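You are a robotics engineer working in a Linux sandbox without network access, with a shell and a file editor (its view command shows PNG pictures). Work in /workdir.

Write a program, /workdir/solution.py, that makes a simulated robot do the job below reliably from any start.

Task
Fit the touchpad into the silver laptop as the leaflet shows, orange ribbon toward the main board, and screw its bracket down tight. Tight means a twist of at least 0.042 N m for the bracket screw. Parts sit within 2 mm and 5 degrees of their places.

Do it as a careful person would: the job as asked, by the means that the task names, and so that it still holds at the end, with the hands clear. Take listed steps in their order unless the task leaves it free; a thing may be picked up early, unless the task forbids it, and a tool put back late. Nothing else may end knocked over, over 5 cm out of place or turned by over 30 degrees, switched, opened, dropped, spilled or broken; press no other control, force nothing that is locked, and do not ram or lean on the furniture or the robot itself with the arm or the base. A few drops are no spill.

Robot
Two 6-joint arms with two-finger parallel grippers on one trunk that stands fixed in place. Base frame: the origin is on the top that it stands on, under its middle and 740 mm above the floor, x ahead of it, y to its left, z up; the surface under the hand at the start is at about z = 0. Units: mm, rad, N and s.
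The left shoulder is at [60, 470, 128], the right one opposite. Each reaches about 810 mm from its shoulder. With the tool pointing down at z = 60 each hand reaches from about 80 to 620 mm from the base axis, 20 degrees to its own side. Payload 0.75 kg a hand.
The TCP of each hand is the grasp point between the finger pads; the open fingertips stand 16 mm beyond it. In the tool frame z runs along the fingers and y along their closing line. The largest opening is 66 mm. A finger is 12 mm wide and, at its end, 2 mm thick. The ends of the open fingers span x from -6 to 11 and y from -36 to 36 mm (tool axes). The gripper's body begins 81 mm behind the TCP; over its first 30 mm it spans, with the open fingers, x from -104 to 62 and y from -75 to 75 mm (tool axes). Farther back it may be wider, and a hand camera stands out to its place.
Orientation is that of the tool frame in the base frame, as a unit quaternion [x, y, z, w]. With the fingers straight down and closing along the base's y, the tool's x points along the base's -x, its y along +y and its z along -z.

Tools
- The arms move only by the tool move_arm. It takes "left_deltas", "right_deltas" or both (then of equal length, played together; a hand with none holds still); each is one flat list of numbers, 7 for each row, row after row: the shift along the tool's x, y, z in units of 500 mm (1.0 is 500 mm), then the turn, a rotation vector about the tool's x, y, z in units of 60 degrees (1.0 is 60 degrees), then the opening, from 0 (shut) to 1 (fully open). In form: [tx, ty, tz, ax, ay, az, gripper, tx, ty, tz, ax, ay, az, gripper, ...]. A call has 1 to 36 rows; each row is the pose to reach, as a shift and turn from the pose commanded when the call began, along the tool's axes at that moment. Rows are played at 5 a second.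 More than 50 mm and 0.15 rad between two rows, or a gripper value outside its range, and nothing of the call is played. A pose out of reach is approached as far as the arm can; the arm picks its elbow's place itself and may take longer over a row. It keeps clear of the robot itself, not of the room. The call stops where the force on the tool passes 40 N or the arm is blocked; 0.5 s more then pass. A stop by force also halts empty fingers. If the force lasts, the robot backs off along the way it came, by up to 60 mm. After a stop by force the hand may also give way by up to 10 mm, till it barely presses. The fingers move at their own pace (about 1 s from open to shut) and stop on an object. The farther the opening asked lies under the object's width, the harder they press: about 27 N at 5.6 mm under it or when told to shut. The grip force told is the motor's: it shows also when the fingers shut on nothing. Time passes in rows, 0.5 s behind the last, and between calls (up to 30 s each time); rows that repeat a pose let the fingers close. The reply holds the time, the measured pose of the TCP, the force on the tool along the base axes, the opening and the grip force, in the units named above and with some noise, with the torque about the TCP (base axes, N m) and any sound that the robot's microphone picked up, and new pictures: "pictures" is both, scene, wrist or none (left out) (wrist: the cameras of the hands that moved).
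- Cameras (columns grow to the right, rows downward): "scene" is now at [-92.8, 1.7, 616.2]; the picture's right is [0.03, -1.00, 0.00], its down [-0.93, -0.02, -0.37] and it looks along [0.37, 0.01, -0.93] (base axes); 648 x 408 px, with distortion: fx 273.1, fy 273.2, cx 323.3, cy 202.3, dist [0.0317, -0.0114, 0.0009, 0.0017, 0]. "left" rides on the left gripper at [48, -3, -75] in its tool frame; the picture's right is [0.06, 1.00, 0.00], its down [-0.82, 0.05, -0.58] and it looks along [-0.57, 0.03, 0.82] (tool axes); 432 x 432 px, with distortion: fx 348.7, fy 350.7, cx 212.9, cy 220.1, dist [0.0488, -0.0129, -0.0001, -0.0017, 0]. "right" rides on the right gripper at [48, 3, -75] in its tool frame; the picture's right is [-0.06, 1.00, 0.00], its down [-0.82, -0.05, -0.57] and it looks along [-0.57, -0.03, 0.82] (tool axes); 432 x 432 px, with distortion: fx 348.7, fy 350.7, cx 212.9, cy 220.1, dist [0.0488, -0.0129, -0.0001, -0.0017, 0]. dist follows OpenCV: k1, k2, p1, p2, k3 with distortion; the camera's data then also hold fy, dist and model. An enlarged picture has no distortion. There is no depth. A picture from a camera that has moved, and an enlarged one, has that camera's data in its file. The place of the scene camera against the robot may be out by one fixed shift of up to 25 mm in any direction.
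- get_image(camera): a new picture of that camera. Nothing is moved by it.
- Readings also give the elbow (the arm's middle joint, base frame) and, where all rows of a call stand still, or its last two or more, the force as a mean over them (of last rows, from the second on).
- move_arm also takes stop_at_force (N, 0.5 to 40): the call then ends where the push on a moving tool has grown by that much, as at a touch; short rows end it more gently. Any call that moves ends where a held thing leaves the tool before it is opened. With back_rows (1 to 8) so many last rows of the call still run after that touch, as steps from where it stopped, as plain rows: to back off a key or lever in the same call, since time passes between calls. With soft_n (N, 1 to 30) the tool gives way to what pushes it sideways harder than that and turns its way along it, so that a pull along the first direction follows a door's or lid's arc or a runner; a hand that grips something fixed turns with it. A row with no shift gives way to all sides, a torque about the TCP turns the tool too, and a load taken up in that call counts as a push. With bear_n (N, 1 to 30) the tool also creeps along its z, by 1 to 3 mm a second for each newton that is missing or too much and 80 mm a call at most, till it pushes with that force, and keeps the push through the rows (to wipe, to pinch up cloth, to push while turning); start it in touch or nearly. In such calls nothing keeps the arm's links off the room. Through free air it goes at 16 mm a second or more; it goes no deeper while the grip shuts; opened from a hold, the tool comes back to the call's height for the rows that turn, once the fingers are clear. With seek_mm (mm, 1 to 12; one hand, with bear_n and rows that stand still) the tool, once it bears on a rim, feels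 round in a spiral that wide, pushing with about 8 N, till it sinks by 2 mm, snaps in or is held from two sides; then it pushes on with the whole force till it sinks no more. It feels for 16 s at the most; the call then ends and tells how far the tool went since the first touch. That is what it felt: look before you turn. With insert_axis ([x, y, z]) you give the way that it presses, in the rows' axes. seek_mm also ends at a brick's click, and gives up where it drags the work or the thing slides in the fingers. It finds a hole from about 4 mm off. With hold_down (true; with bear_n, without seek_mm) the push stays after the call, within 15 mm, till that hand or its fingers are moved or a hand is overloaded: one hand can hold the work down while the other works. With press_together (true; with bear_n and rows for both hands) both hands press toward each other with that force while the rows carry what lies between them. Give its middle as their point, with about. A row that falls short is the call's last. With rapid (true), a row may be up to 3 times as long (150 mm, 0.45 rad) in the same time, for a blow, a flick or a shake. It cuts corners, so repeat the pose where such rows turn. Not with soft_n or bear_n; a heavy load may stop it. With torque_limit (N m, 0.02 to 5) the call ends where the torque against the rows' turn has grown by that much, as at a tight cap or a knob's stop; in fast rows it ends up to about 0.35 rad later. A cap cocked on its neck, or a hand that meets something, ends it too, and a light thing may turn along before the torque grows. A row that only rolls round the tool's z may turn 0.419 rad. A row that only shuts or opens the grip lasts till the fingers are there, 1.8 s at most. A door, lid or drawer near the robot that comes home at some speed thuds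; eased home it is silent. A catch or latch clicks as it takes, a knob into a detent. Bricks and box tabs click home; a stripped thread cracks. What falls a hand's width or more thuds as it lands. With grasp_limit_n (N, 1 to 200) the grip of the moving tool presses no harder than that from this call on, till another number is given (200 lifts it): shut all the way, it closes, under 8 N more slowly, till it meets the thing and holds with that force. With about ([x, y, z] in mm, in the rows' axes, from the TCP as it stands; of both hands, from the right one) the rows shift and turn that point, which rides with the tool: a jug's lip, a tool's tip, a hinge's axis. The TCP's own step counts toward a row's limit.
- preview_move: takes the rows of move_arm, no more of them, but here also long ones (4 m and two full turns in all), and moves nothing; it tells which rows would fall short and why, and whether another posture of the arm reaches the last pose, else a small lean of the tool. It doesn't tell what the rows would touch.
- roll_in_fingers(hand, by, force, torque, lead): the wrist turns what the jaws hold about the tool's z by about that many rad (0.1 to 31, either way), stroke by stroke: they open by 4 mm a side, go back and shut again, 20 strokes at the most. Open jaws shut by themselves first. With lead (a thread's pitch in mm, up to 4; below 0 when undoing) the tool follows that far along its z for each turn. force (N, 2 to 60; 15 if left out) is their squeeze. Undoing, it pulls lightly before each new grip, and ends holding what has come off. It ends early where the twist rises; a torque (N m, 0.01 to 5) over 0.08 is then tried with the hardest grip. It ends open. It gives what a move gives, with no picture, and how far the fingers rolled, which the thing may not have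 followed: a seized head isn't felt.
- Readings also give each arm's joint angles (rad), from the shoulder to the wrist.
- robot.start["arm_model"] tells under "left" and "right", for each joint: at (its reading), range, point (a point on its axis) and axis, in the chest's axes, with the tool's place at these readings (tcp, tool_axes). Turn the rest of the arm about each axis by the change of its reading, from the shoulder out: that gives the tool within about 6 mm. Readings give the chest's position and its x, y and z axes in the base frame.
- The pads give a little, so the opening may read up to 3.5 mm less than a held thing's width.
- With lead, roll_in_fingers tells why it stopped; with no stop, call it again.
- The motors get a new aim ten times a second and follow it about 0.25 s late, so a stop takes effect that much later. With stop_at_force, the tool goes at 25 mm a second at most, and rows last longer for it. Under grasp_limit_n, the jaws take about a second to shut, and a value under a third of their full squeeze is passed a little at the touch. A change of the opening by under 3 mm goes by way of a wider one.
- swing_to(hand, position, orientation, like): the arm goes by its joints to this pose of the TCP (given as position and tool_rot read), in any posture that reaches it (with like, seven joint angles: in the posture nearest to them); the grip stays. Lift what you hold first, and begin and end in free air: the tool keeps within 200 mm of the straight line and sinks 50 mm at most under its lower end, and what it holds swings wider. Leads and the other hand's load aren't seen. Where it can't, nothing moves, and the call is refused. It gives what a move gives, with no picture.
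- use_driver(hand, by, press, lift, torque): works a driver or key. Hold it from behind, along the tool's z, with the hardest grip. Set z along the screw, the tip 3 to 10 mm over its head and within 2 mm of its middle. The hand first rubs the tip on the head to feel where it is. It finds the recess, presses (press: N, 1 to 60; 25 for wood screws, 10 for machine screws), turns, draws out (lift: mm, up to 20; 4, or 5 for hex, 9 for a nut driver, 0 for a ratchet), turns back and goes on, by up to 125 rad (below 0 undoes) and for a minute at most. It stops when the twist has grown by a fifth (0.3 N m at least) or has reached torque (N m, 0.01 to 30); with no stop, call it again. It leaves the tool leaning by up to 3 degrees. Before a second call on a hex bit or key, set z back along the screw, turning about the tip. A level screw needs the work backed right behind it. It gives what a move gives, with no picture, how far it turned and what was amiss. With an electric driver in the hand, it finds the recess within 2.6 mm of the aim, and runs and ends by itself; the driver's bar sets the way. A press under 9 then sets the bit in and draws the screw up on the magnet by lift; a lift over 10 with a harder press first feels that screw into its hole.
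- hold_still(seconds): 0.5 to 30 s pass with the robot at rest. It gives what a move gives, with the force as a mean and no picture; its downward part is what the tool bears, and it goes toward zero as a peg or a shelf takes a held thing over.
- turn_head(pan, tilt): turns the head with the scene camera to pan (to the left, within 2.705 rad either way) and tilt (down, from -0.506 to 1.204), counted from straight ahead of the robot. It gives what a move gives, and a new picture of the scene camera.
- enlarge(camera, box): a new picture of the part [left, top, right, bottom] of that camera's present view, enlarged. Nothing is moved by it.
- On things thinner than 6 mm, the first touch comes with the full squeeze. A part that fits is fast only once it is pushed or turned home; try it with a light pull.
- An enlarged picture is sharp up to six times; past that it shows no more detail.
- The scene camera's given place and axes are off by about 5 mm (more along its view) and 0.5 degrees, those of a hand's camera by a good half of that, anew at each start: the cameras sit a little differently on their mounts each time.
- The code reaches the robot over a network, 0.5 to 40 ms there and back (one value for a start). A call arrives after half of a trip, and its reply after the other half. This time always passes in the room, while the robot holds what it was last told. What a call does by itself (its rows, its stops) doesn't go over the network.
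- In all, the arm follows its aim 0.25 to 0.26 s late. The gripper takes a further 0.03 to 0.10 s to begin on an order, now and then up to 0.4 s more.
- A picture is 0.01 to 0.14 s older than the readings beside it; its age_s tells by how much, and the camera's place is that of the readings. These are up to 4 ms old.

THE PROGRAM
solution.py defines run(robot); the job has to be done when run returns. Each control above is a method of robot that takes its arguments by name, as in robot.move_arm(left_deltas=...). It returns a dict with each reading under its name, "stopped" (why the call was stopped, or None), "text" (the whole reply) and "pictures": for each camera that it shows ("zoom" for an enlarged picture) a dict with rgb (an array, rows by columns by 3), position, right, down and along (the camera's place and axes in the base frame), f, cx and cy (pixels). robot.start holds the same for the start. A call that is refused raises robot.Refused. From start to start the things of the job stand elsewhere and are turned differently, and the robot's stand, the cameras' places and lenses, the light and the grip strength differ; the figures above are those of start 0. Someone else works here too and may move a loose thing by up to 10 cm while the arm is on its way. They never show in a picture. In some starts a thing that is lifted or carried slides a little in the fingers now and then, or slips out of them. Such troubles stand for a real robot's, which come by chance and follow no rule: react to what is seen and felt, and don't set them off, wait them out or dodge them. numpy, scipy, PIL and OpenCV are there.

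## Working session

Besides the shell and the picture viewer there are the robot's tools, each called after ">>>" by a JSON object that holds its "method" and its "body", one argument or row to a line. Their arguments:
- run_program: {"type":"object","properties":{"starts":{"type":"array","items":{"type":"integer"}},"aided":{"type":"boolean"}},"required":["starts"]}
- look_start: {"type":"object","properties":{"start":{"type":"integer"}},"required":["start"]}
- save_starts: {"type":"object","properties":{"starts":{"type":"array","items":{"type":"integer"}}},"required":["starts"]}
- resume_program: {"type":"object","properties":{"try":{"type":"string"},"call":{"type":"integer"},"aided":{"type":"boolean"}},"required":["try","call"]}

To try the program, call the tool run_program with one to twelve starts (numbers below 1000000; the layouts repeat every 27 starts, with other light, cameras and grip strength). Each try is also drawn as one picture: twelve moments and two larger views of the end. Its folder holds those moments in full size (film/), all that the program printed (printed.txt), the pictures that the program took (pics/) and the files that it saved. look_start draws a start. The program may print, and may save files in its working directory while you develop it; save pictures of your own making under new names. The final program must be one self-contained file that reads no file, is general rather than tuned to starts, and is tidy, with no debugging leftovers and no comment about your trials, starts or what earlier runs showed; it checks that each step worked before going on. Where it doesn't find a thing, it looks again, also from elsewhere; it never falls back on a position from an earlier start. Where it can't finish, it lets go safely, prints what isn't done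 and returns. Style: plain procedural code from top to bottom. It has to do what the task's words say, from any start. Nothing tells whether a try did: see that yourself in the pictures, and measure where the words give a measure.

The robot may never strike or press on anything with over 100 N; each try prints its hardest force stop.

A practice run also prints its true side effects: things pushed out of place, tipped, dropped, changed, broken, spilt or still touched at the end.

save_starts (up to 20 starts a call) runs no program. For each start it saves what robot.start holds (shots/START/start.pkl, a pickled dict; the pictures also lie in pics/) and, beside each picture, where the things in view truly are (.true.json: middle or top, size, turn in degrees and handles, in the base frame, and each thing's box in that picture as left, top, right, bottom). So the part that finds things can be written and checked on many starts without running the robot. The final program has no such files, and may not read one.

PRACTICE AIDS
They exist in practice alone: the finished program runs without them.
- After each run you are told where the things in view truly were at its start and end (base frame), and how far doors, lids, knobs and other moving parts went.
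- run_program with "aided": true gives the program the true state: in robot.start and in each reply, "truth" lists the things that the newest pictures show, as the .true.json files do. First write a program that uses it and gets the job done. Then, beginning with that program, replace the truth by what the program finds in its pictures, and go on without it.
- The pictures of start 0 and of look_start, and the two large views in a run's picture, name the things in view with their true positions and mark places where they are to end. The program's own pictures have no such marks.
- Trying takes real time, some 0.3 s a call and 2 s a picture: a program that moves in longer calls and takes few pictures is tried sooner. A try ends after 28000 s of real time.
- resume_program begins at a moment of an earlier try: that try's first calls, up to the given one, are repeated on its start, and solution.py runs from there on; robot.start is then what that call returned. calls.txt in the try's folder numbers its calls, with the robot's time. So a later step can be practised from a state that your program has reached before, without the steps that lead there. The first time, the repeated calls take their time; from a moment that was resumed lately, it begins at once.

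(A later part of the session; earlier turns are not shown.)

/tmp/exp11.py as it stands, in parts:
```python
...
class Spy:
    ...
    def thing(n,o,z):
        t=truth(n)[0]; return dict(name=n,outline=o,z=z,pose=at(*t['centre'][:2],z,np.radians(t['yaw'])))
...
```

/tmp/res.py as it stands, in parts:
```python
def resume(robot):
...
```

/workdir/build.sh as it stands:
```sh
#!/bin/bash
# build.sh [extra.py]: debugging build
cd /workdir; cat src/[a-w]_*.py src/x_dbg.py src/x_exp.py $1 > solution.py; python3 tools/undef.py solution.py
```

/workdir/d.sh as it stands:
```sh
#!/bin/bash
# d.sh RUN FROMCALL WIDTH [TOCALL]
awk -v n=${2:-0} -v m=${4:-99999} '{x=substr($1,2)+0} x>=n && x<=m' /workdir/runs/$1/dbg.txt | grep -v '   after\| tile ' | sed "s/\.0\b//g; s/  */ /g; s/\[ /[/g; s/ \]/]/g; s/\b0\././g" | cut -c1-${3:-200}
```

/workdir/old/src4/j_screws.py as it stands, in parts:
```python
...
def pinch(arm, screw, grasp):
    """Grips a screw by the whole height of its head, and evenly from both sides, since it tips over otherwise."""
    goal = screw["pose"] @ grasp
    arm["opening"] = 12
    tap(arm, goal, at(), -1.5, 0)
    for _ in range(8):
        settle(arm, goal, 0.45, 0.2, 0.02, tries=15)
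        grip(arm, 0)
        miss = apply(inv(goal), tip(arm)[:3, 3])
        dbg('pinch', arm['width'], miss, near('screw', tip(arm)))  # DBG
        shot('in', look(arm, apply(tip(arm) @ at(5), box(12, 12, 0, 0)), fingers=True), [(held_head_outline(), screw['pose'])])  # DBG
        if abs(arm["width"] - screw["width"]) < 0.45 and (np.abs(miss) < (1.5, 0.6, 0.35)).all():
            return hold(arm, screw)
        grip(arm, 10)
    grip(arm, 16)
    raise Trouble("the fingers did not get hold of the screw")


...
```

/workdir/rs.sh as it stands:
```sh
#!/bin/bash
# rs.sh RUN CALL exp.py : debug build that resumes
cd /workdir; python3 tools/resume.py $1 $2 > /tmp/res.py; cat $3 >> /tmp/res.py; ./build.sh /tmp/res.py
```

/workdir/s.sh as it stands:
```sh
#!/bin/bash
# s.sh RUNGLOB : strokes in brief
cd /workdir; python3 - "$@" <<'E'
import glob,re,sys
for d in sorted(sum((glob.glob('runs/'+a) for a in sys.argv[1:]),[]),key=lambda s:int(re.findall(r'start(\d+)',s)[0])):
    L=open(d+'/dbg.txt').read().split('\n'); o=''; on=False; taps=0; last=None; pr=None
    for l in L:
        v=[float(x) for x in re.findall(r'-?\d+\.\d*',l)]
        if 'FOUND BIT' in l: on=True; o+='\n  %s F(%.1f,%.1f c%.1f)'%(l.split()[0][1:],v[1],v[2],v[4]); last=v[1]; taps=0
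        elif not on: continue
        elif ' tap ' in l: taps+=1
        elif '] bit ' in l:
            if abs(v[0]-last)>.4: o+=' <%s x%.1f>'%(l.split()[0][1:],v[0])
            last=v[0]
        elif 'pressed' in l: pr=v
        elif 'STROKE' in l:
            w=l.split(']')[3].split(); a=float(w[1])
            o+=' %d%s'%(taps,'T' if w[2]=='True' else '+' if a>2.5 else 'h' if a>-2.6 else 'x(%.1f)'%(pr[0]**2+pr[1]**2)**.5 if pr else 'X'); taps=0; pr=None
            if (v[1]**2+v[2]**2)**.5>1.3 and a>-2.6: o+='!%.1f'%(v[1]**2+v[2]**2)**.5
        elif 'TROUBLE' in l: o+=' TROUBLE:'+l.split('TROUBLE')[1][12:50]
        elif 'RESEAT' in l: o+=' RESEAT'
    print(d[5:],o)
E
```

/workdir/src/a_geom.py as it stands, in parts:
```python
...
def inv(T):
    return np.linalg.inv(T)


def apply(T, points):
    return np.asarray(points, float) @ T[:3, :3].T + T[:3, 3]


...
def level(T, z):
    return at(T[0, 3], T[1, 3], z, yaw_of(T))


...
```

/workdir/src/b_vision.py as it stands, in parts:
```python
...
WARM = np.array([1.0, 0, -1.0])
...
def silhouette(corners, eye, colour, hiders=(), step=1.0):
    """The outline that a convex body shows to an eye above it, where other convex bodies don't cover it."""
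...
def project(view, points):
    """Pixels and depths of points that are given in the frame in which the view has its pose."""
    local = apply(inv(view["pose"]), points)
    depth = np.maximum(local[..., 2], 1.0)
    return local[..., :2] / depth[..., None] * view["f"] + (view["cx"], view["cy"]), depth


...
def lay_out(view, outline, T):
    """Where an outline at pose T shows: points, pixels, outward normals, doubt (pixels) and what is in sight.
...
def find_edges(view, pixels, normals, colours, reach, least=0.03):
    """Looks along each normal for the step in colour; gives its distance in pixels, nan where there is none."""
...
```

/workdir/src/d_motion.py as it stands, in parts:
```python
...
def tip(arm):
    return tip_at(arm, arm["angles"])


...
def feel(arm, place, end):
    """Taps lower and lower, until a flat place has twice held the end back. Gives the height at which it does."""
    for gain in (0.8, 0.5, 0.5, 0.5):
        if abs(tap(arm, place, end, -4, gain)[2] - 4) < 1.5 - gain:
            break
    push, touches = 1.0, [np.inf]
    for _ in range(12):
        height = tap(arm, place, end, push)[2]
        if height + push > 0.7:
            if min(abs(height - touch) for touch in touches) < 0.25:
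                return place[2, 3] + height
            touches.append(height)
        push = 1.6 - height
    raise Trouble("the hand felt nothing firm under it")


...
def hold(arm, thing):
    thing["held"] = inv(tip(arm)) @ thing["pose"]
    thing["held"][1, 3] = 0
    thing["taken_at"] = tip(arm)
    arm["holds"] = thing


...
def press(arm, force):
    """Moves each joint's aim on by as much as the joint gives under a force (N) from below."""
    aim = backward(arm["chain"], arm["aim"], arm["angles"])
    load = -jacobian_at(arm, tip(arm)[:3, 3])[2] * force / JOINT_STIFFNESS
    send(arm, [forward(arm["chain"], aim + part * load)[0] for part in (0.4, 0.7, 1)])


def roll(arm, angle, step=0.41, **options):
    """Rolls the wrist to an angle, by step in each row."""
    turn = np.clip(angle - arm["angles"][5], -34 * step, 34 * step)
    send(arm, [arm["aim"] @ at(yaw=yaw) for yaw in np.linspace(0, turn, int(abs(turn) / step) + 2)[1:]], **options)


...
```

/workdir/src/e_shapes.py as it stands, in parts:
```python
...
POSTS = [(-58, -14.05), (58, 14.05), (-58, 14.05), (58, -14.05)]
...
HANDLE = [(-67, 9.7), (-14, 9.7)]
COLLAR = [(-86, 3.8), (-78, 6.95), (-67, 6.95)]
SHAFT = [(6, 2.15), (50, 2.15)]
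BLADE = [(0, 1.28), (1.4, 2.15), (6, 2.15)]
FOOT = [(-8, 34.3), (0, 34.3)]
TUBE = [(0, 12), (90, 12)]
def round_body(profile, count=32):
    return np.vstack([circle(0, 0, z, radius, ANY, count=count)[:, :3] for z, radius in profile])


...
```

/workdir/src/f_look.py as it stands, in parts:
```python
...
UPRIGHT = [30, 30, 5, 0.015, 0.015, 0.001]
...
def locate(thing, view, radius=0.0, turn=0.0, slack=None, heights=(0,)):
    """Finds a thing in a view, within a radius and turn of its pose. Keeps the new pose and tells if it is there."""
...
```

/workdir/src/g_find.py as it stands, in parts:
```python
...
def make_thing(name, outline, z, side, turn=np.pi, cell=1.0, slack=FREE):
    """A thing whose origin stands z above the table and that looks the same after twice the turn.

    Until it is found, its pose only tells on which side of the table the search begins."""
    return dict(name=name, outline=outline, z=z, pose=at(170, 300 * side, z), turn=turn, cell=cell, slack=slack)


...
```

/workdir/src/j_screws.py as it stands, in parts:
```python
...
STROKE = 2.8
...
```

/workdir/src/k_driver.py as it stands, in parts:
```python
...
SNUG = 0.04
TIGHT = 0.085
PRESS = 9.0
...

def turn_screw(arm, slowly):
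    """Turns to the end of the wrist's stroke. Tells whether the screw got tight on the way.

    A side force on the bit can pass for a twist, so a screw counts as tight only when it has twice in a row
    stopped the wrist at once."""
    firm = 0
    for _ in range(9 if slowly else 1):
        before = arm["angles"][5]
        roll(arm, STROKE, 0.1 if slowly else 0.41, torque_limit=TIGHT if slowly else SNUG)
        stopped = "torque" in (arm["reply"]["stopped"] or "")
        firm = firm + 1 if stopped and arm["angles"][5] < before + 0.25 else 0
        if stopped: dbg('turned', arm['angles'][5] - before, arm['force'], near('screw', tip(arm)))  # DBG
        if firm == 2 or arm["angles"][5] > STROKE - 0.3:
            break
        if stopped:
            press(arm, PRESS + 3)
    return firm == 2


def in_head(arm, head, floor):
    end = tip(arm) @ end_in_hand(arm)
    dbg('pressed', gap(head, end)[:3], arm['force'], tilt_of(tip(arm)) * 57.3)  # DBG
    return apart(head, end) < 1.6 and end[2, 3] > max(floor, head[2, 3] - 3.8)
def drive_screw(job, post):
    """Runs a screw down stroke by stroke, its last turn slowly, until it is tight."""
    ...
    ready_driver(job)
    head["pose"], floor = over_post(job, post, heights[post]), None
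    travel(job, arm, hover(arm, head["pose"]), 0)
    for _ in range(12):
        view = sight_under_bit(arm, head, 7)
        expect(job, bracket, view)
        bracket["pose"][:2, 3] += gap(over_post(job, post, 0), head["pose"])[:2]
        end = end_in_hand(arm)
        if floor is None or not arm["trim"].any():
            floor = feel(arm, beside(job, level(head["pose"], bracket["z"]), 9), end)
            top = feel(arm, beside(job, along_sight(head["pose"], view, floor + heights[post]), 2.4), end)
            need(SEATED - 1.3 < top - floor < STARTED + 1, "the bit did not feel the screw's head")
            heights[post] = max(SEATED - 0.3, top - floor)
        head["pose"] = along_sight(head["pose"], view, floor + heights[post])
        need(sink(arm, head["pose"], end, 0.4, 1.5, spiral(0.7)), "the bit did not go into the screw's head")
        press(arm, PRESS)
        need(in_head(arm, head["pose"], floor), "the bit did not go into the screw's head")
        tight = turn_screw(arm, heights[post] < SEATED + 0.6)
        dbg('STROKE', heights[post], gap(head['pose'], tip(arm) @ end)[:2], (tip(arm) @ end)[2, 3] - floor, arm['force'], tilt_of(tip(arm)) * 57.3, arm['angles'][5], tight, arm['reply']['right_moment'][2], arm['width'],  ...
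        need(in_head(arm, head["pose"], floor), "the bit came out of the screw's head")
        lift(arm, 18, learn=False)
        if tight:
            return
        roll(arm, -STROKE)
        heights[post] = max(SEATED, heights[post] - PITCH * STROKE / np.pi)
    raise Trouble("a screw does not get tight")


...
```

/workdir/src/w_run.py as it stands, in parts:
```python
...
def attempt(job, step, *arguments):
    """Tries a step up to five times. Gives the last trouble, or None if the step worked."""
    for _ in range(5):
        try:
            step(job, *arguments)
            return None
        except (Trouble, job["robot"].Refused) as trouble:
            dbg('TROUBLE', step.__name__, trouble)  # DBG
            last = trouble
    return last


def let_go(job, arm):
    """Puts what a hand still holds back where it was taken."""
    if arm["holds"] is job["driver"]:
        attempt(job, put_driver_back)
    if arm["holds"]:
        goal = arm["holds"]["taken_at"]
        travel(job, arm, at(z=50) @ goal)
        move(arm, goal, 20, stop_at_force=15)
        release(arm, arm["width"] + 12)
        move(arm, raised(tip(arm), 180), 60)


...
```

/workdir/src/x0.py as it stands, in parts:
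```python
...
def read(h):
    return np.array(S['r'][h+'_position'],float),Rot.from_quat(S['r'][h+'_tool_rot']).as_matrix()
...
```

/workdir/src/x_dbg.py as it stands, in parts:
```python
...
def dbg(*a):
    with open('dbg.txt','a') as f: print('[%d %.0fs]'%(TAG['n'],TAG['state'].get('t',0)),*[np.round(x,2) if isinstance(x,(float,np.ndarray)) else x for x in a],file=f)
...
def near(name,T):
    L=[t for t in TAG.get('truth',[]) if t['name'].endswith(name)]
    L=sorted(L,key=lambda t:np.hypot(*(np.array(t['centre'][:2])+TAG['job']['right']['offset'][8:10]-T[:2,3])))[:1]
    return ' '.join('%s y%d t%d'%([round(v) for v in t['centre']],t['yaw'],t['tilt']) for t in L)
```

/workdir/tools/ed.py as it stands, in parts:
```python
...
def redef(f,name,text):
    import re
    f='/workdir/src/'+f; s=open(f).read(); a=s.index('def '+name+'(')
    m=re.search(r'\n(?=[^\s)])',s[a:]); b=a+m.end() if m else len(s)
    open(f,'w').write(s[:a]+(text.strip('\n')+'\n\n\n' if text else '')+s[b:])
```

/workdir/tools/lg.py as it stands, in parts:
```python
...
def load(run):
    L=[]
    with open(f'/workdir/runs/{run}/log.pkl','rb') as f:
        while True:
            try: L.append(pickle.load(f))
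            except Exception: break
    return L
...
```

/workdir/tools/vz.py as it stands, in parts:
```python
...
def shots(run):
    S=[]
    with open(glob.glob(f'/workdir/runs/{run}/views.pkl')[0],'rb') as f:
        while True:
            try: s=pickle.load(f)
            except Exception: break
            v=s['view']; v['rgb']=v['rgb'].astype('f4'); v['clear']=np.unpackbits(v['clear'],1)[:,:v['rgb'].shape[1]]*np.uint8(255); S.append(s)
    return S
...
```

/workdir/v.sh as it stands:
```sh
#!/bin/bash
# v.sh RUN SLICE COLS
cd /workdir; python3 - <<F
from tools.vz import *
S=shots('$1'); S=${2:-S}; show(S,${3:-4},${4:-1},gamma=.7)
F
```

View /tmp/a.png

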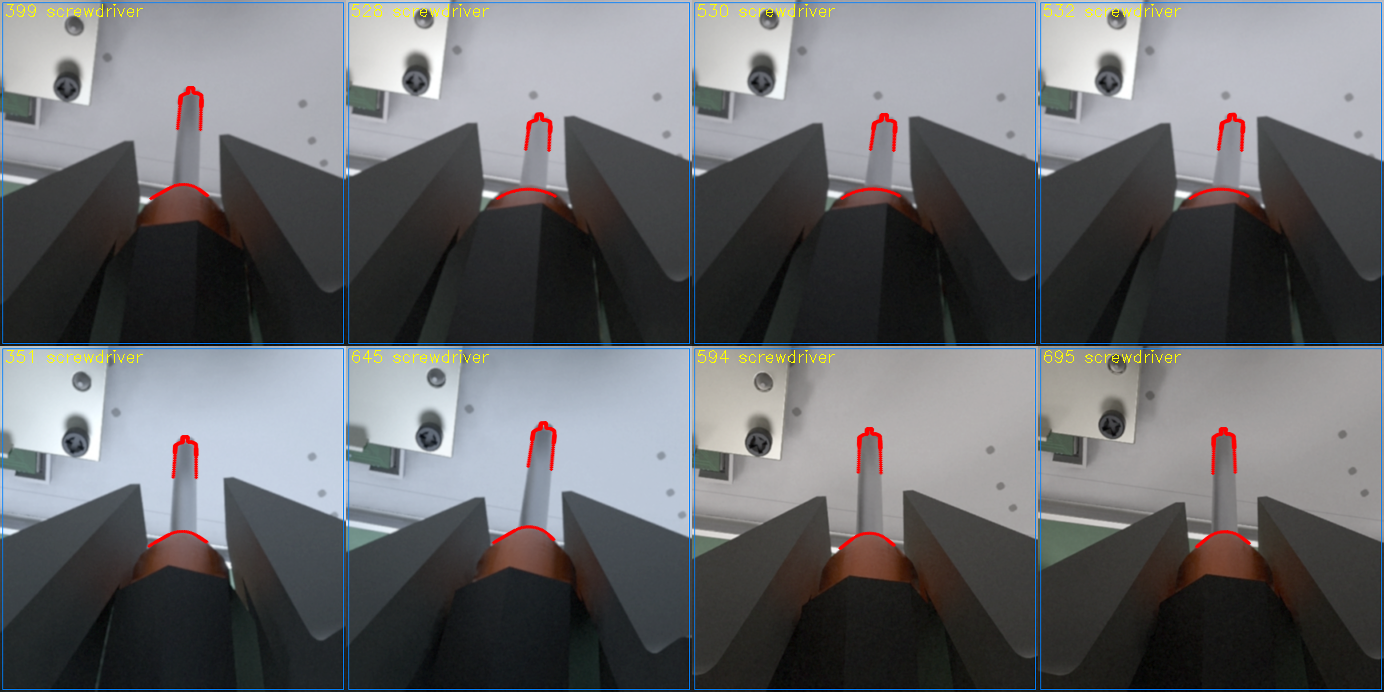

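```bash
cd /workdir; cat > /tmp/t2.py <<'E'
import os,sys; os.chdir('/workdir'); sys.path.insert(0,'.')
from tools.vz import *
import tools.vz as vz
np.set_printoptions(precision=2,suppress=True,linewidth=200)
V=[]
for st in (42,43,44,49,50):
    S=[s for s in shots('066_start%d'%st) if s['name']=='screwdriver'][3:30:5]
    V+=[(s['view'],s['items'][0][1]) for s in S]
# measured edge -> profile: for rays in the picture, closest approach to the axis
P=[]
for view,T in V:
    eye=apply(inv(T),view['pose'][:3,3])
    o=silhouette(round_body(COLLAR,96),eye,WARM,[round_body(HANDLE)],.3); o=o[(o[:,2]<-70)&(abs(o[:,1])<6.2)]
    pts,px,n,d,s=lay_out(view,o,T); off=find_edges(view,px,n,o[:,9:12],6)
    sc=view['f']/project(view,apply(T,pts))[1]
    P+=list(zip(abs(o[:,1]),off/sc))
P=np.array(P)
for y in np.arange(0,6.2,.5): m=(P[:,0]>=y)&(P[:,0]<y+.5); print(y,round(np.nanmedian(P[m,1]),2),end=' | ')
def prof(z0,c,R): return [(z0-c*np.sin(a),R*np.cos(a)) for a in np.linspace(1.4,0,15)]
def res(p):
    r=[]
    for view,T,E in W:
        eye=apply(inv(T),view['pose'][:3,3]); pix=project(view,apply(T,round_body(prof(*p),64)))[0]
        eq=ConvexHull(pix).equations; r.append((E@eq[:,:2].T+eq[:,2]).max(1))
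    return np.concatenate(r)
W=[]
for view,T in V:
    eye=apply(inv(T),view['pose'][:3,3])
    o=silhouette(round_body(COLLAR,96),eye,WARM,[round_body(HANDLE)],.3); o=o[(o[:,2]<-70)&(abs(o[:,1])<6.2)]
    pts,px,n,d,s=lay_out(view,o,T); off=find_edges(view,px,n,o[:,9:12],6); ok=np.isfinite(off); W.append((view,T,(px+n*off[:,None])[ok]))
for p0 in ((-72,16,7.5),(-78,9,7)):
    r=least_squares(res,p0,loss='soft_l1',f_scale=.5); print('\n',r.x,np.median(abs(r.fun)))
E
python3 /tmp/t2.py; ./v.sh 066_start43 "[s for s in S if s['name']=='screwdriver'][:2]" 2 1.3
```

```text
0.0 0.03 | 0.5 0.03 | 1.0 0.02 | 1.5 0.01 | 2.0 0.0 | 2.5 -0.01 | 3.0 -0.05 | 3.5 -0.1 | 4.0 -0.13 | 4.5 -0.16 | 5.0 -0.17 | 5.5 -0.17 | 6.0 -0.18 | 
 [-24.74  64.54  11.74] 0.6824394882391935

 [-24.74  64.54 -11.74] 0.68243969711029
```

View /tmp/a.png

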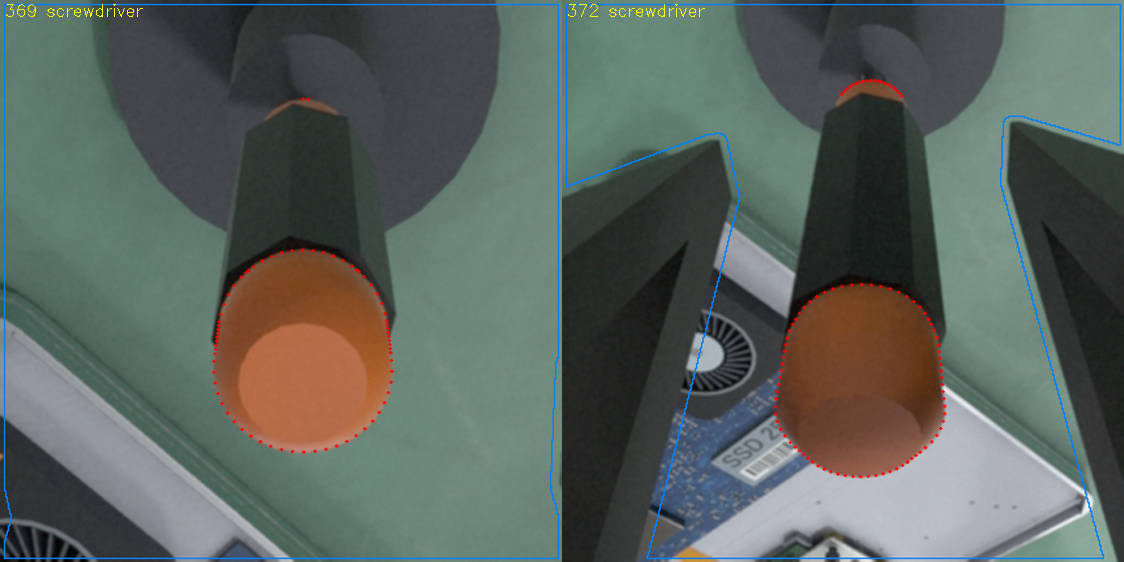

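```bash
cd /workdir; sed -i 's/^def prof.*/def prof(z1,r1,r2): return [(z1,r1),(-78,r2),(-67,6.95)]/; s/for p0 in .*/for p0 in ((-86,3.8,6.9),):/' /tmp/t2.py; python3 /tmp/t2.py | tail -1
```

```text
 [-86.04   3.81   6.77] 0.1990011149533757
```

```bash
cd /workdir; python3 - <<'E'
from tools.ed import *
sub('e_shapes.py','(-78, 6.95)','(-78, 6.77)')
redef('k_driver.py','turn_screw','''
def turn_screw(arm, slowly):
    """Turns to the end of the wrist's stroke. Tells whether the screw ran "free", was "stiff" or got "tight".

    A side force on the bit can pass for a twist, so a screw counts as tight only when it has twice in a row
    stopped the wrist at once."""
    state, firm = "free", 0
    for _ in range(9 if slowly else 1):
        before = arm["angles"][5]
        roll(arm, STROKE, 0.1 if slowly else 0.41, torque_limit=TIGHT if slowly else SNUG)
        stopped = "torque" in (arm["reply"]["stopped"] or "")
        firm = firm + 1 if stopped and arm["angles"][5] < before + 0.25 else 0
        if stopped: dbg('turned', arm['angles'][5] - before, arm['force'], near('screw', tip(arm)))  # DBG
        if firm == 2:
            return "tight"
        if stopped:
            state = "stiff"
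            press(arm, PRESS + 3)
        if arm["angles"][5] > STROKE - 0.3:
            break
    return state
''')
sub('k_driver.py','if floor is None or not arm["trim"].any():','if floor is None:',
 'tight = turn_screw(','state = turn_screw(',"arm['angles'][5], tight,","arm['angles'][5], state,",
 '        if tight:\n            return\n','        if state == "tight":\n            return\n        if state == "stiff":\n            floor = None\n')
sub('d_motion.py','    thing["taken_at"] = tip(arm)\n','    thing["taken_from"] = thing["pose"]\n',
 '        push = 1.6 - height\n','        push = min(1.6 - height, 12)\n')
sub('w_run.py','goal = arm["holds"]["taken_at"]','goal = arm["holds"]["taken_from"] @ inv(arm["holds"]["held"])',
 'up to five times','up to eight times','for _ in range(5):','for _ in range(8):')
E
sed -i "s/'T' if w\[2\]=='True' else '+' if a>2.5 else 'h' if a>-2.6 else .*'X')/{'tight':'T','stiff':'S'}.get(w[2],'+'))/" s.sh; grep -n tight s.sh
cat > exp/drv.py <<'E'
def run(robot):
    job=resume(robot); arm=job['right']
    for k,post in enumerate(POSTS[:2],1):
        dbg('STEP tighten screw',k)
        print(attempt(job,drive_screw,post))
    import sys
    g=globals()
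    for lim in (0.13,0.17,0.21,0.26,0.32):
        g['TIGHT']=lim; dbg('STEP limit',lim)
        try: drive_screw(job,post)
        except Trouble as t: dbg('TROUBLE',t); break
    print(attempt(job,put_driver_back))
E
./rs.sh 066_start51 325 exp/drv.py
```

```text
18:            o+=' %d%s'%(taps,{'tight':'T','stiff':'S'}.get(w[2],'+')); taps=0; pr=None
```

>>> {"method": "resume_program", "body": {
  "try": "066_start51",
  "call": 325,
  "aided": true
}}

```text
start 51: the program ran to its end; ended at 1132 s after 448 calls; force stops 0; side effects: none; picture: runs/067_start51/film.png
truly, at the start (base frame, mm): green touchpad middle [194.0, 298.0, 14.0], turned -90.0 degrees; touchpad bracket middle [104.0, 303.0, 16.0], turned -95.0 degrees; leaflet middle [457.0, 62.0, 133.0], turned -85.0 degrees; small screwdriver middle [217.0, -279.0, 76.0], turned -77.0 degrees; silver laptop middle [208.0, 30.0, 10.0], turned -90.0 degrees; screwdriver stand middle [216.0, -279.0, 23.0], turned -77.0 degrees; duct tape middle [530.0, -390.0, 24.0], turned -90.0 degrees; screw rack middle [66.0, -240.0, 7.0], turned -92.0 degrees; parts board middle [149.0, 300.0, 6.0], turned -93.0 degrees; blue drive carton middle [250.0, -560.0, 9.0], turned -95.0 degrees; mug middle [520.0, 430.0, 48.0], turned 60.0 degrees
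truly, at the end (base frame, mm): green touchpad middle [139.0, 29.0, 11.0], turned -90.0 degrees; touchpad bracket middle [139.0, 29.0, 18.0], turned -90.0 degrees; small screwdriver middle [215.0, -290.0, 76.0], turned -76.0 degrees; screwdriver stand middle [216.0, -290.0, 23.0], turned -71.0 degrees; screw rack middle [66.0, -240.0, 7.0], turned -92.0 degrees; parts board middle [149.0, 300.0, 6.0], turned -93.0 degrees; blue drive carton middle [250.0, -560.0, 9.0], turned -95.0 degrees; leaflet middle [457.0, 62.0, 133.0], turned -85.0 degrees; mug middle [520.0, 430.0, 48.0], turned 60.0 degrees; green memory carton middle [110.0, -570.0, 9.0], turned -86.0 degrees; silver laptop middle [208.0, 29.0, 10.0], turned -90.0 degrees; duct tape middle [530.0, -390.0, 24.0], turned -90.0 degrees; flat brown box left back ear middle [232.0, -696.0, 2.0], turned to 0.0 degrees (shut 90.0, open 0.0)
truly, parts that move: flat brown box left front ear turns from 90 (shut) to 0 (open) degrees: -0 at the start, -0 to -0 on the way, -0 at the end; flat brown box left side turns from 90 (shut) to 0 (open) degrees: 0 at the start, 0 to 0 on the way, 0 at the end; flat brown box left back ear turns from 90 (shut) to 0 (open) degrees: 0 at the start, 0 to 0 on the way, 0 at the end; flat brown box left lid wing turns from 90 (shut) to 0 (open) degrees: 0 at the start, 0 to 0 on the way, 0 at the end
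None
None
None
```

```bash
cd /workdir; ./s.sh '067_*'; ./d.sh 067_start51 0 130 | grep 'turned\|STEP\|lower\|palm\|grab\|SHORT\|locate.*stand' | sed 's/ [0-9]*s\]//'
```

```text
067_start51 
  353 F(-1.9,-1.7 c2.1) RESEAT TROUBLE: the hand felt nothing firm under it <388 x-3.0> <388 x-2.3>
  388 F(-2.1,5.9 c0.5) RESEAT <400 x1.5> TROUBLE: the screwdriver slid in the fingers
  406 F(1.6,5.8 c0.3) RESEAT <455 x0.5>
  455 F(0.2,-1.4 c0.5) 7+ 1+ 1+ 1+ 1+ 1+ 1T
  530 F(0.3,-1.3 c0.6) 7+ 1+ 1+ 7+!2.0 TROUBLE: the bit came out of the screw's head
  586 F(0.2,-1.3 c0.6) 9+ 1+ 1T
  628 F(0.2,-1.3 c0.6) 7T
  651 F(0.2,-1.3 c0.6) 8T
  675 F(0.2,-1.3 c0.5) 9T
  700 F(0.1,-1.4 c0.6) 11T!1.5
  726 F(0.3,-1.3 c0.6) 8T <750 x0.8>
  750 F(0.9,-1.2 c0.5)
[325 STEP tighten screw 1
[334 locate screwdriver's stand .54 .9 [-1.37 3.89 -3.88 -.23 .13 -.] @ [214.19 -266.84 4.12]
[344 palm 0 [1.5 .02 .98 -.07 -.02 -.01] [-.5 .5 7.]
[345 palm 2 [2.25 1.67 .73 .32 -.33 .08] [.2 1.2 12.7]
[346 grab screwdriver 12.4 [-.38 -.64 -92.33 .11 -.51 -.09]
[359 locate screwdriver's stand .54 .94 [.36 -.14 .63 -.21 .11 -.] @ [214.55 -266.99 4.75]
[362 locate screwdriver's stand .55 .9 [-.52 -.04 .32 -.12 .01 .] @ [214.03 -267.03 5.07]
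[394 locate screwdriver's stand .41 .91 [-.18 -11.95 -.68 -.03 .06 -.] @ [213.84 -278.98 4.39]
[397 locate screwdriver's stand .56 .92 [.06 .11 .92 -.09 .08 -.] @ [213.9 -278.88 5.32]
[412 locate screwdriver's stand .46 .9 [.51 -.31 -.96 -.13 -.03 .] @ [214.41 -279.19 4.35]
[415 locate screwdriver's stand .51 .91 [-.33 .35 .89 .06 -.26 .] @ [214.09 -278.83 5.24]
[424 lower 34 [.57 1.14 35.96 .24 -.23 -.12] [3.6 5.2 .7]
[425 lower 28 [.2 -.17 27.34 -.06 .03 -.4] [-.5 .8 3.3]
[426 lower 1 [-.14 .09 .15 -.23 .11 -.29] [.8 .5 3.6]
[436 locate screwdriver's stand .51 .92 [.01 .35 -.77 -.13 -.02 .] @ [214.09 -278.48 4.47]
[446 palm 0 [.78 1.6 .94 .16 -.17 -.08] [.5 .8 7.2]
[447 palm 2 [1.75 2.97 .82 .5 -.44 -.08] [.1 .1 12.1]
[448 grab screwdriver 12.4 [-.27 -.65 -92.11 .29 .29 .02]
[518 turned 1.31 [.5 -1.2 -.4] [125, 87, 14] y41 t0
[520 turned .08 [-.6 -3.7 -.7] [125, 87, 14] y33 t0
[522 turned .11 [-.6 -3.4 -.3] [125, 87, 14] y28 t0
[523 STEP tighten screw 2
[618 turned 1.18 [-.6 -3.8 -.6] [153, -29, 14] y39 t0
[620 turned .13 [-2.1 -3. -.6] [153, -29, 14] y33 t0
[622 turned .1 [-.8 -2.4 -.6] [153, -29, 14] y27 t0
[623 STEP limit .13
[641 turned 1.65 [-1.3 -1.9 -.6] [153, -29, 14] y16 t0
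[643 turned .06 [-1.1 -3.2 -.6] [153, -29, 14] y11 t0
[645 turned .09 [-.9 -2.5 -1.3] [153, -29, 14] y6 t0
[646 STEP limit .17
[665 turned .28 [-2.2 -3.9 -1.5] [153, -29, 14] y4 t0
[667 turned .08 [-1.6 -2.4 -.9] [153, -29, 14] y-3 t0
[669 turned .11 [-.6 -3.2 -1.7] [153, -29, 14] y-7 t0
[670 STEP limit .21
[690 turned .52 [-.8 -2.6 -2.4] [153, -29, 14] y-10 t0
[692 turned .07 [-.7 -3.3 -.7] [153, -29, 14] y-16 t0
[694 turned .1 [-.6 -3.6 -2.1] [153, -29, 14] y-23 t0
[695 STEP limit .26
[717 turned .82 [-.7 -2.3 -1.1] [153, -29, 14] y-30 t0
[719 turned .11 [-1.5 -3.7 -2.] [153, -29, 14] y-34 t0
[721 turned .1 [-.9 -3.4 -.6] [153, -29, 14] y-40 t0
[722 STEP limit .32
[740 turned 1.13 [-2.3 -3.2 -.9] [153, -29, 14] y-46 t0
[742 turned .1 [-.2 -2.8 -1.9] [153, -29, 14] y-51 t0
[744 turned .09 [-.3 -3.4 -1.4] [153, -29, 14] y-54 t0
[756 locate screwdriver's stand .46 .9 [.08 .11 .26 -.12 -.01 .] @ [214.18 -278.37 4.73]
[759 locate screwdriver's stand .5 .89 [.1 .14 .61 .04 -.18 .] @ [214.27 -278.23 5.35]
[767 lower 34 [-.31 .8 35.16 -.04 .2 -.01] [-3. -3.8 -1.2]
[768 lower 28 [.62 .34 28.71 .03 .12 .04] [-.2 .9 2.4]
[769 lower 1 [.02 .21 1.58 -.07 .18 .13] [.3 .4 3.4]
```

```bash
cd /workdir; ./d.sh 067_start51 362 130 425 | grep -v 'locate bit' | sed 's/ [0-9]*s\]//'; ./v.sh 067_start51 "[s for s in S if s['name']=='socket' or (s['name']=='screwdriver' and s['n'] in (388,400,406))][:8]" 4 0.7; python3 - <<'E'
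from tools.lg import *
import re,collections
c=collections.Counter()
for l in load('067_start51'):
    for x in l.get('text','').split('\n'):
        if 'sound' in x or 'crack' in x or 'heard' in x: c[x[:80]]+=1
print(c)
E
```

```text
[362 locate screwdriver's stand .55 .9 [-.52 -.04 .32 -.12 .01 .] @ [214.03 -267.03 5.07]
[365 locate screwdriver 1 1 [-. . . .01 .02 .] @ [213.27 -271.14 192.34]
[365 bit [-1.91 -1.68 43.46] [2.1 1.72 -92.44] True
[365 locate socket .84 1 [-.36 -.05 -.02 -. -. .] @ [213.67 -267.08 43.05]
[366 tap -4 [.82 -.81 5.14] 12.7 .05
[367 tap -4 [.62 -.51 5.08] 12.4 .02
[368 tap -4 [-.99 -3.01 2.21] 6.4 .32
[369 tap -4 [.19 1.69 4.8] 13.5 .42
[370 tap 1 [2.99 4.15 4.15] 18.6 1.23
[371 tap -2.55 [-1.21 -.91 1.05] 3.5 .33
[372 tap .55 [.49 -1.41 -2.05] 7 .48
[373 tap 3.65 [-.27 -1.15 -5.95] 2.9 .45
[374 tap 7.55 [-.7 -1.35 -8.15] 3.3 .48
[375 tap 9.75 [-1.33 -1.28 -11.] 3.9 .46
[376 tap 12 [-1.08 -.4 -14.23] 3.3 .42
[377 tap 12 [-1.04 -.09 -12.99] 4.4 .34
[378 tap 12 [-.93 .21 -13.41] 3.6 .31
[379 tap 12 [-.17 .61 -12.99] 3.8 .21
[380 tap 12 [.52 .79 -13.06] 2.7 .29
[381 tap 12 [-.11 -.65 -13.98] 4.4 .15
[381 TROUBLE drive_screw the hand felt nothing firm under it
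[388 locate screwdriver 1 .8 [. . -. -1.31 .14 .05] @ [139.59 -47.07 176.83]
[388 bit [-3.03 1.23 43.46] [2.1 1.72 -92.44] True
[388 locate screwdriver 1 1 [. . -. .04 .06 -.01] @ [136.55 -40.65 176.57]
[388 bit [-2.28 5.7 43.32] [.8 -5.26 -92.2] True
[388 FOUND BIT 1 [-2.07 5.93 43.3] [.49 -5.61 -92.18]
[388 RESEAT
[394 locate screwdriver's stand .41 .91 [-.18 -11.95 -.68 -.03 .06 -.] @ [213.84 -278.98 4.39]
[397 locate screwdriver's stand .56 .92 [.06 .11 .92 -.09 .08 -.] @ [213.9 -278.88 5.32]
[400 locate screwdriver 1 1 [-. -. . -.9 -1.2 .14] @ [220.09 -270.12 190.31]
[400 bit [1.51 6.01 43.32] [.49 -5.61 -92.18] True
[400 TROUBLE drive_screw the screwdriver slid in the fingers
[406 locate screwdriver 1 1 [. . -. .02 .03 -.] @ [131.3 -33.31 178.78]
[406 bit [1.44 5.95 43.32] [.49 -5.61 -92.18] True
[406 locate screwdriver 1 1 [. . -. . -. .] @ [131.15 -33.51 178.8]
[406 bit [1.57 5.84 43.33] [.29 -5.46 -92.19] True
[406 FOUND BIT 1 [1.57 5.84 43.33] [.3 -5.47 -92.19]
[406 RESEAT
[412 locate screwdriver's stand .46 .9 [.51 -.31 -.96 -.13 -.03 .] @ [214.41 -279.19 4.35]
[415 locate screwdriver's stand .51 .91 [-.33 .35 .89 .06 -.26 .] @ [214.09 -278.83 5.24]
[418 locate screwdriver 1 1 [-. -. . -.01 .01 -.] @ [217.57 -266.19 193.87]
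[418 bit [1.56 5.87 43.33] [.3 -5.47 -92.19] True
[418 locate socket .85 1 [-.28 -. -.02 -. -. -.] @ [213.8 -278.84 43.22]
[419 tap -4 [-.36 1.27 4.43] 3 .1
[420 tap 1 [1.83 1.26 2.86] 17.4 .56
[421 tap -1.26 [-1.81 -2.75 .97] 9 .72
[422 tap .63 [1.52 1.73 2.84] 17.6 .49
[423 tap 3.2 [-.58 -.21 -3.23] 3.3 .39
[424 lower 34 [.57 1.14 35.96 .24 -.23 -.12] [3.6 5.2 .7]
[425 lower 28 [.2 -.17 27.34 -.06 .03 -.4] [-.5 .8 3.3]
Counter()
```

View /tmp/a.png

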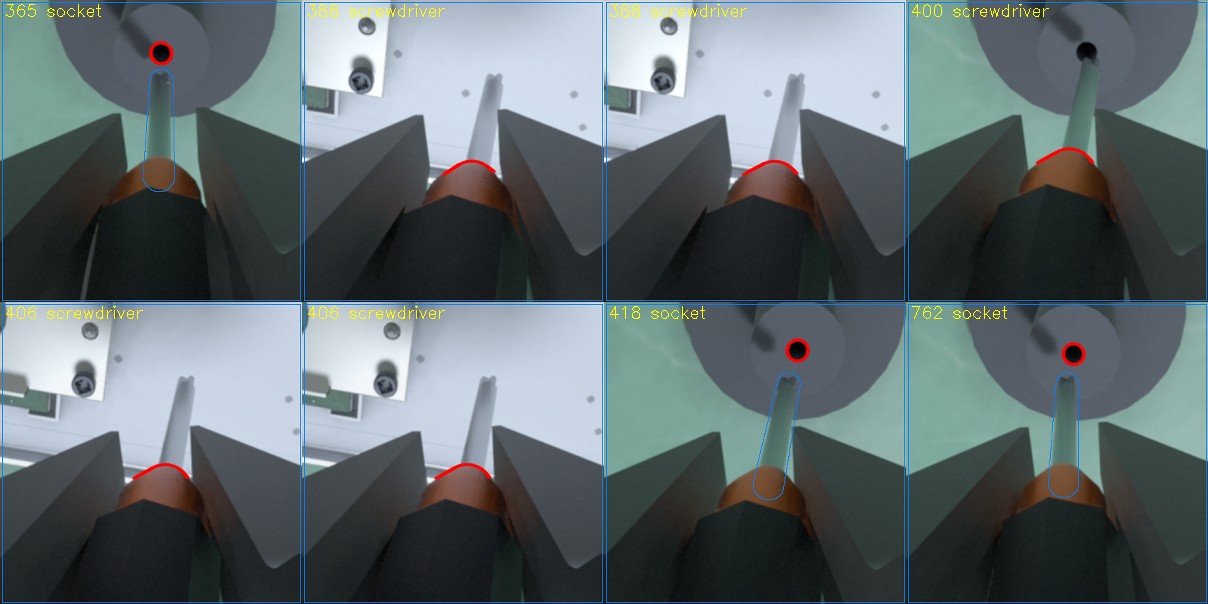

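```bash
cd /workdir; python3 - <<'E'
import glob,re
F=lambda s:[float(x) for x in re.findall(r'-?\d+\.\d*',s)]
for d in sorted(glob.glob('runs/066_start*')+glob.glob('runs/067*'),key=lambda s:int(s.split('start')[1])):
    L=open(d+'/dbg.txt').read().split('\n')
    for i,l in enumerate(L):
        if 'palm 0' in l:
            dz=F([m for m in L[:i] if 'locate screwdriver ' in m][-1])[-1]-136; sz=F([m for m in L[:i] if 'stand' in m and 'locate' in m][-1])[-1]
        if 'grab screwdriver' in l: gz=F(l)[3]+92.5
        if 'locate socket' in l:
            T=[]
            for m in L[i+1:]:
                if ' tap ' not in m: break
                T.append((m.split()[3],F(m.split('[')[2])[:4]))
            z=F(l)[-1]; fe=[t for t in T if t[0]!='3.2']
            print(d[5:],'stand z at take %.1f, driver %.1f+%.1f; socket %.1f felt %.1f'%(sz,dz,gz,z,z+fe[-1][1][2]),len(fe),len(T)-len(fe),'maxF',max(t[1][3] for t in T))
E
```

```text
066_start4 stand z at take 4.7, driver 8.8+0.7; socket 44.1 felt 47.5 3 1 maxF 14.3
066_start42 stand z at take 4.6, driver 8.2+0.7; socket 43.4 felt 46.9 3 1 maxF 21.4
066_start43 stand z at take 5.0, driver 8.2+0.6; socket 43.4 felt 46.8 5 1 maxF 15.2
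066_start44 stand z at take 3.8, driver 7.4+0.8; socket 42.8 felt 46.0 4 1 maxF 15.5
066_start45 stand z at take 4.0, driver 6.9+0.3; socket 42.3 felt 45.5 3 1 maxF 16.9
066_start46 stand z at take 6.2, driver 8.9+-0.1; socket 44.9 felt 47.4 3 1 maxF 19.1
066_start47 stand z at take 3.8, driver 7.4+0.9; socket 42.5 felt 9.5 15 0 maxF 12.4
066_start47 stand z at take 3.8, driver 7.4+0.9; socket 42.2 felt 47.2 5 17 maxF 23.9
066_start47 stand z at take 3.8, driver 7.4+0.9; socket 42.4 felt 9.3 13 0 maxF 17.5
066_start48 stand z at take 3.2, driver 6.6+0.8; socket 42.1 felt 45.3 3 1 maxF 15.5
066_start49 stand z at take 6.2, driver 9.5+0.4; socket 44.8 felt 47.9 6 1 maxF 13.3
066_start50 stand z at take 4.6, driver 7.8+0.8; socket 43.4 felt 46.5 3 1 maxF 16.1
066_start51 stand z at take 4.1, driver 7.6+0.6; socket 43.0 felt 46.1 4 1 maxF 19.9
067_start51 stand z at take 4.1, driver 7.6+0.2; socket 43.0 felt 29.1 16 0 maxF 18.6
067_start51 stand z at take 4.1, driver 7.6+0.2; socket 43.2 felt 46.1 4 1 maxF 17.6
067_start51 stand z at take 4.5, driver 7.6+0.4; socket 43.3 felt 46.6 3 1 maxF 16.9
066_start52 stand z at take 5.2, driver 8.5+0.4; socket 43.9 felt 46.8 3 1 maxF 15.3
```

```bash
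cd /workdir; cat > /tmp/t3.py <<'E'
import os,sys; os.chdir('/workdir'); sys.path.insert(0,'.')
from tools.vz import *
import tools.vz as vz
np.set_printoptions(precision=2,suppress=True,linewidth=200)
V=[]
for st,z in ((42,46.9),(43,46.8),(44,46),(48,45.3),(49,47.9),(50,46.5)):
    V+=[(s['view'],s['items'][0][1],z-38.4) for s in shots('066_start%d'%st) if s['name']=="screwdriver's stand" and s['n']>200]
for foot in ([(-8,34.3),(0,34.3)],[(-8,34.3),(-3.2,34.3)],[(-8,33.8),(0,33.8)],[(-8,34),(-2,34)],[(-8,33.9),(-1,33.9)]):
    vz.FOOT[:]=foot; R=[]
    for view,T,z in V:
        t=make_thing("s", stand_outline, 8, -1, 0, slack=UPRIGHT); t['pose']=level(T,z); locate(t,view,8); R.append((t['pose'][2,3]-z,t['share']))
    R=np.array(R).reshape(-1,3,2); print(foot,R[...,0].mean(0),R[...,0].std(0),R[...,1].mean(0))
E
python3 /tmp/t3.py
```

```text
[(-8, 34.3), (0, 34.3)] [-3.7  -3.03 -2.82] [0.16 0.19 0.2 ] [0.95 0.97 0.99]
[(-8, 34.3), (-3.2, 34.3)] [-0.4   0.17  0.42] [0.18 0.14 0.15] [0.95 0.98 0.98]
[(-8, 33.8), (0, 33.8)] [-0.06  0.27 -0.17] [0.17 0.18 0.15] [0.95 0.98 0.99]
[(-8, 34), (-2, 34)] [0.56 0.94 0.8 ] [0.16 0.15 0.13] [0.96 0.97 0.98]
[(-8, 33.9), (-1, 33.9)] [0.26 0.6  0.32] [0.18 0.14 0.13] [0.96 0.98 0.99]
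```

```bash
cd /workdir; python3 - <<'E'
from tools.ed import *
sub('e_shapes.py','FOOT = [(-8, 34.3), (0, 34.3)]','FOOT = [(-8, 33.8), (0, 33.8)]')
sub('d_motion.py','        push = min(1.6 - height, 12)\n','        push = 1.6 - height\n        if push > 9:\n            break\n')
E
./build.sh
```

```text
(no output)
```

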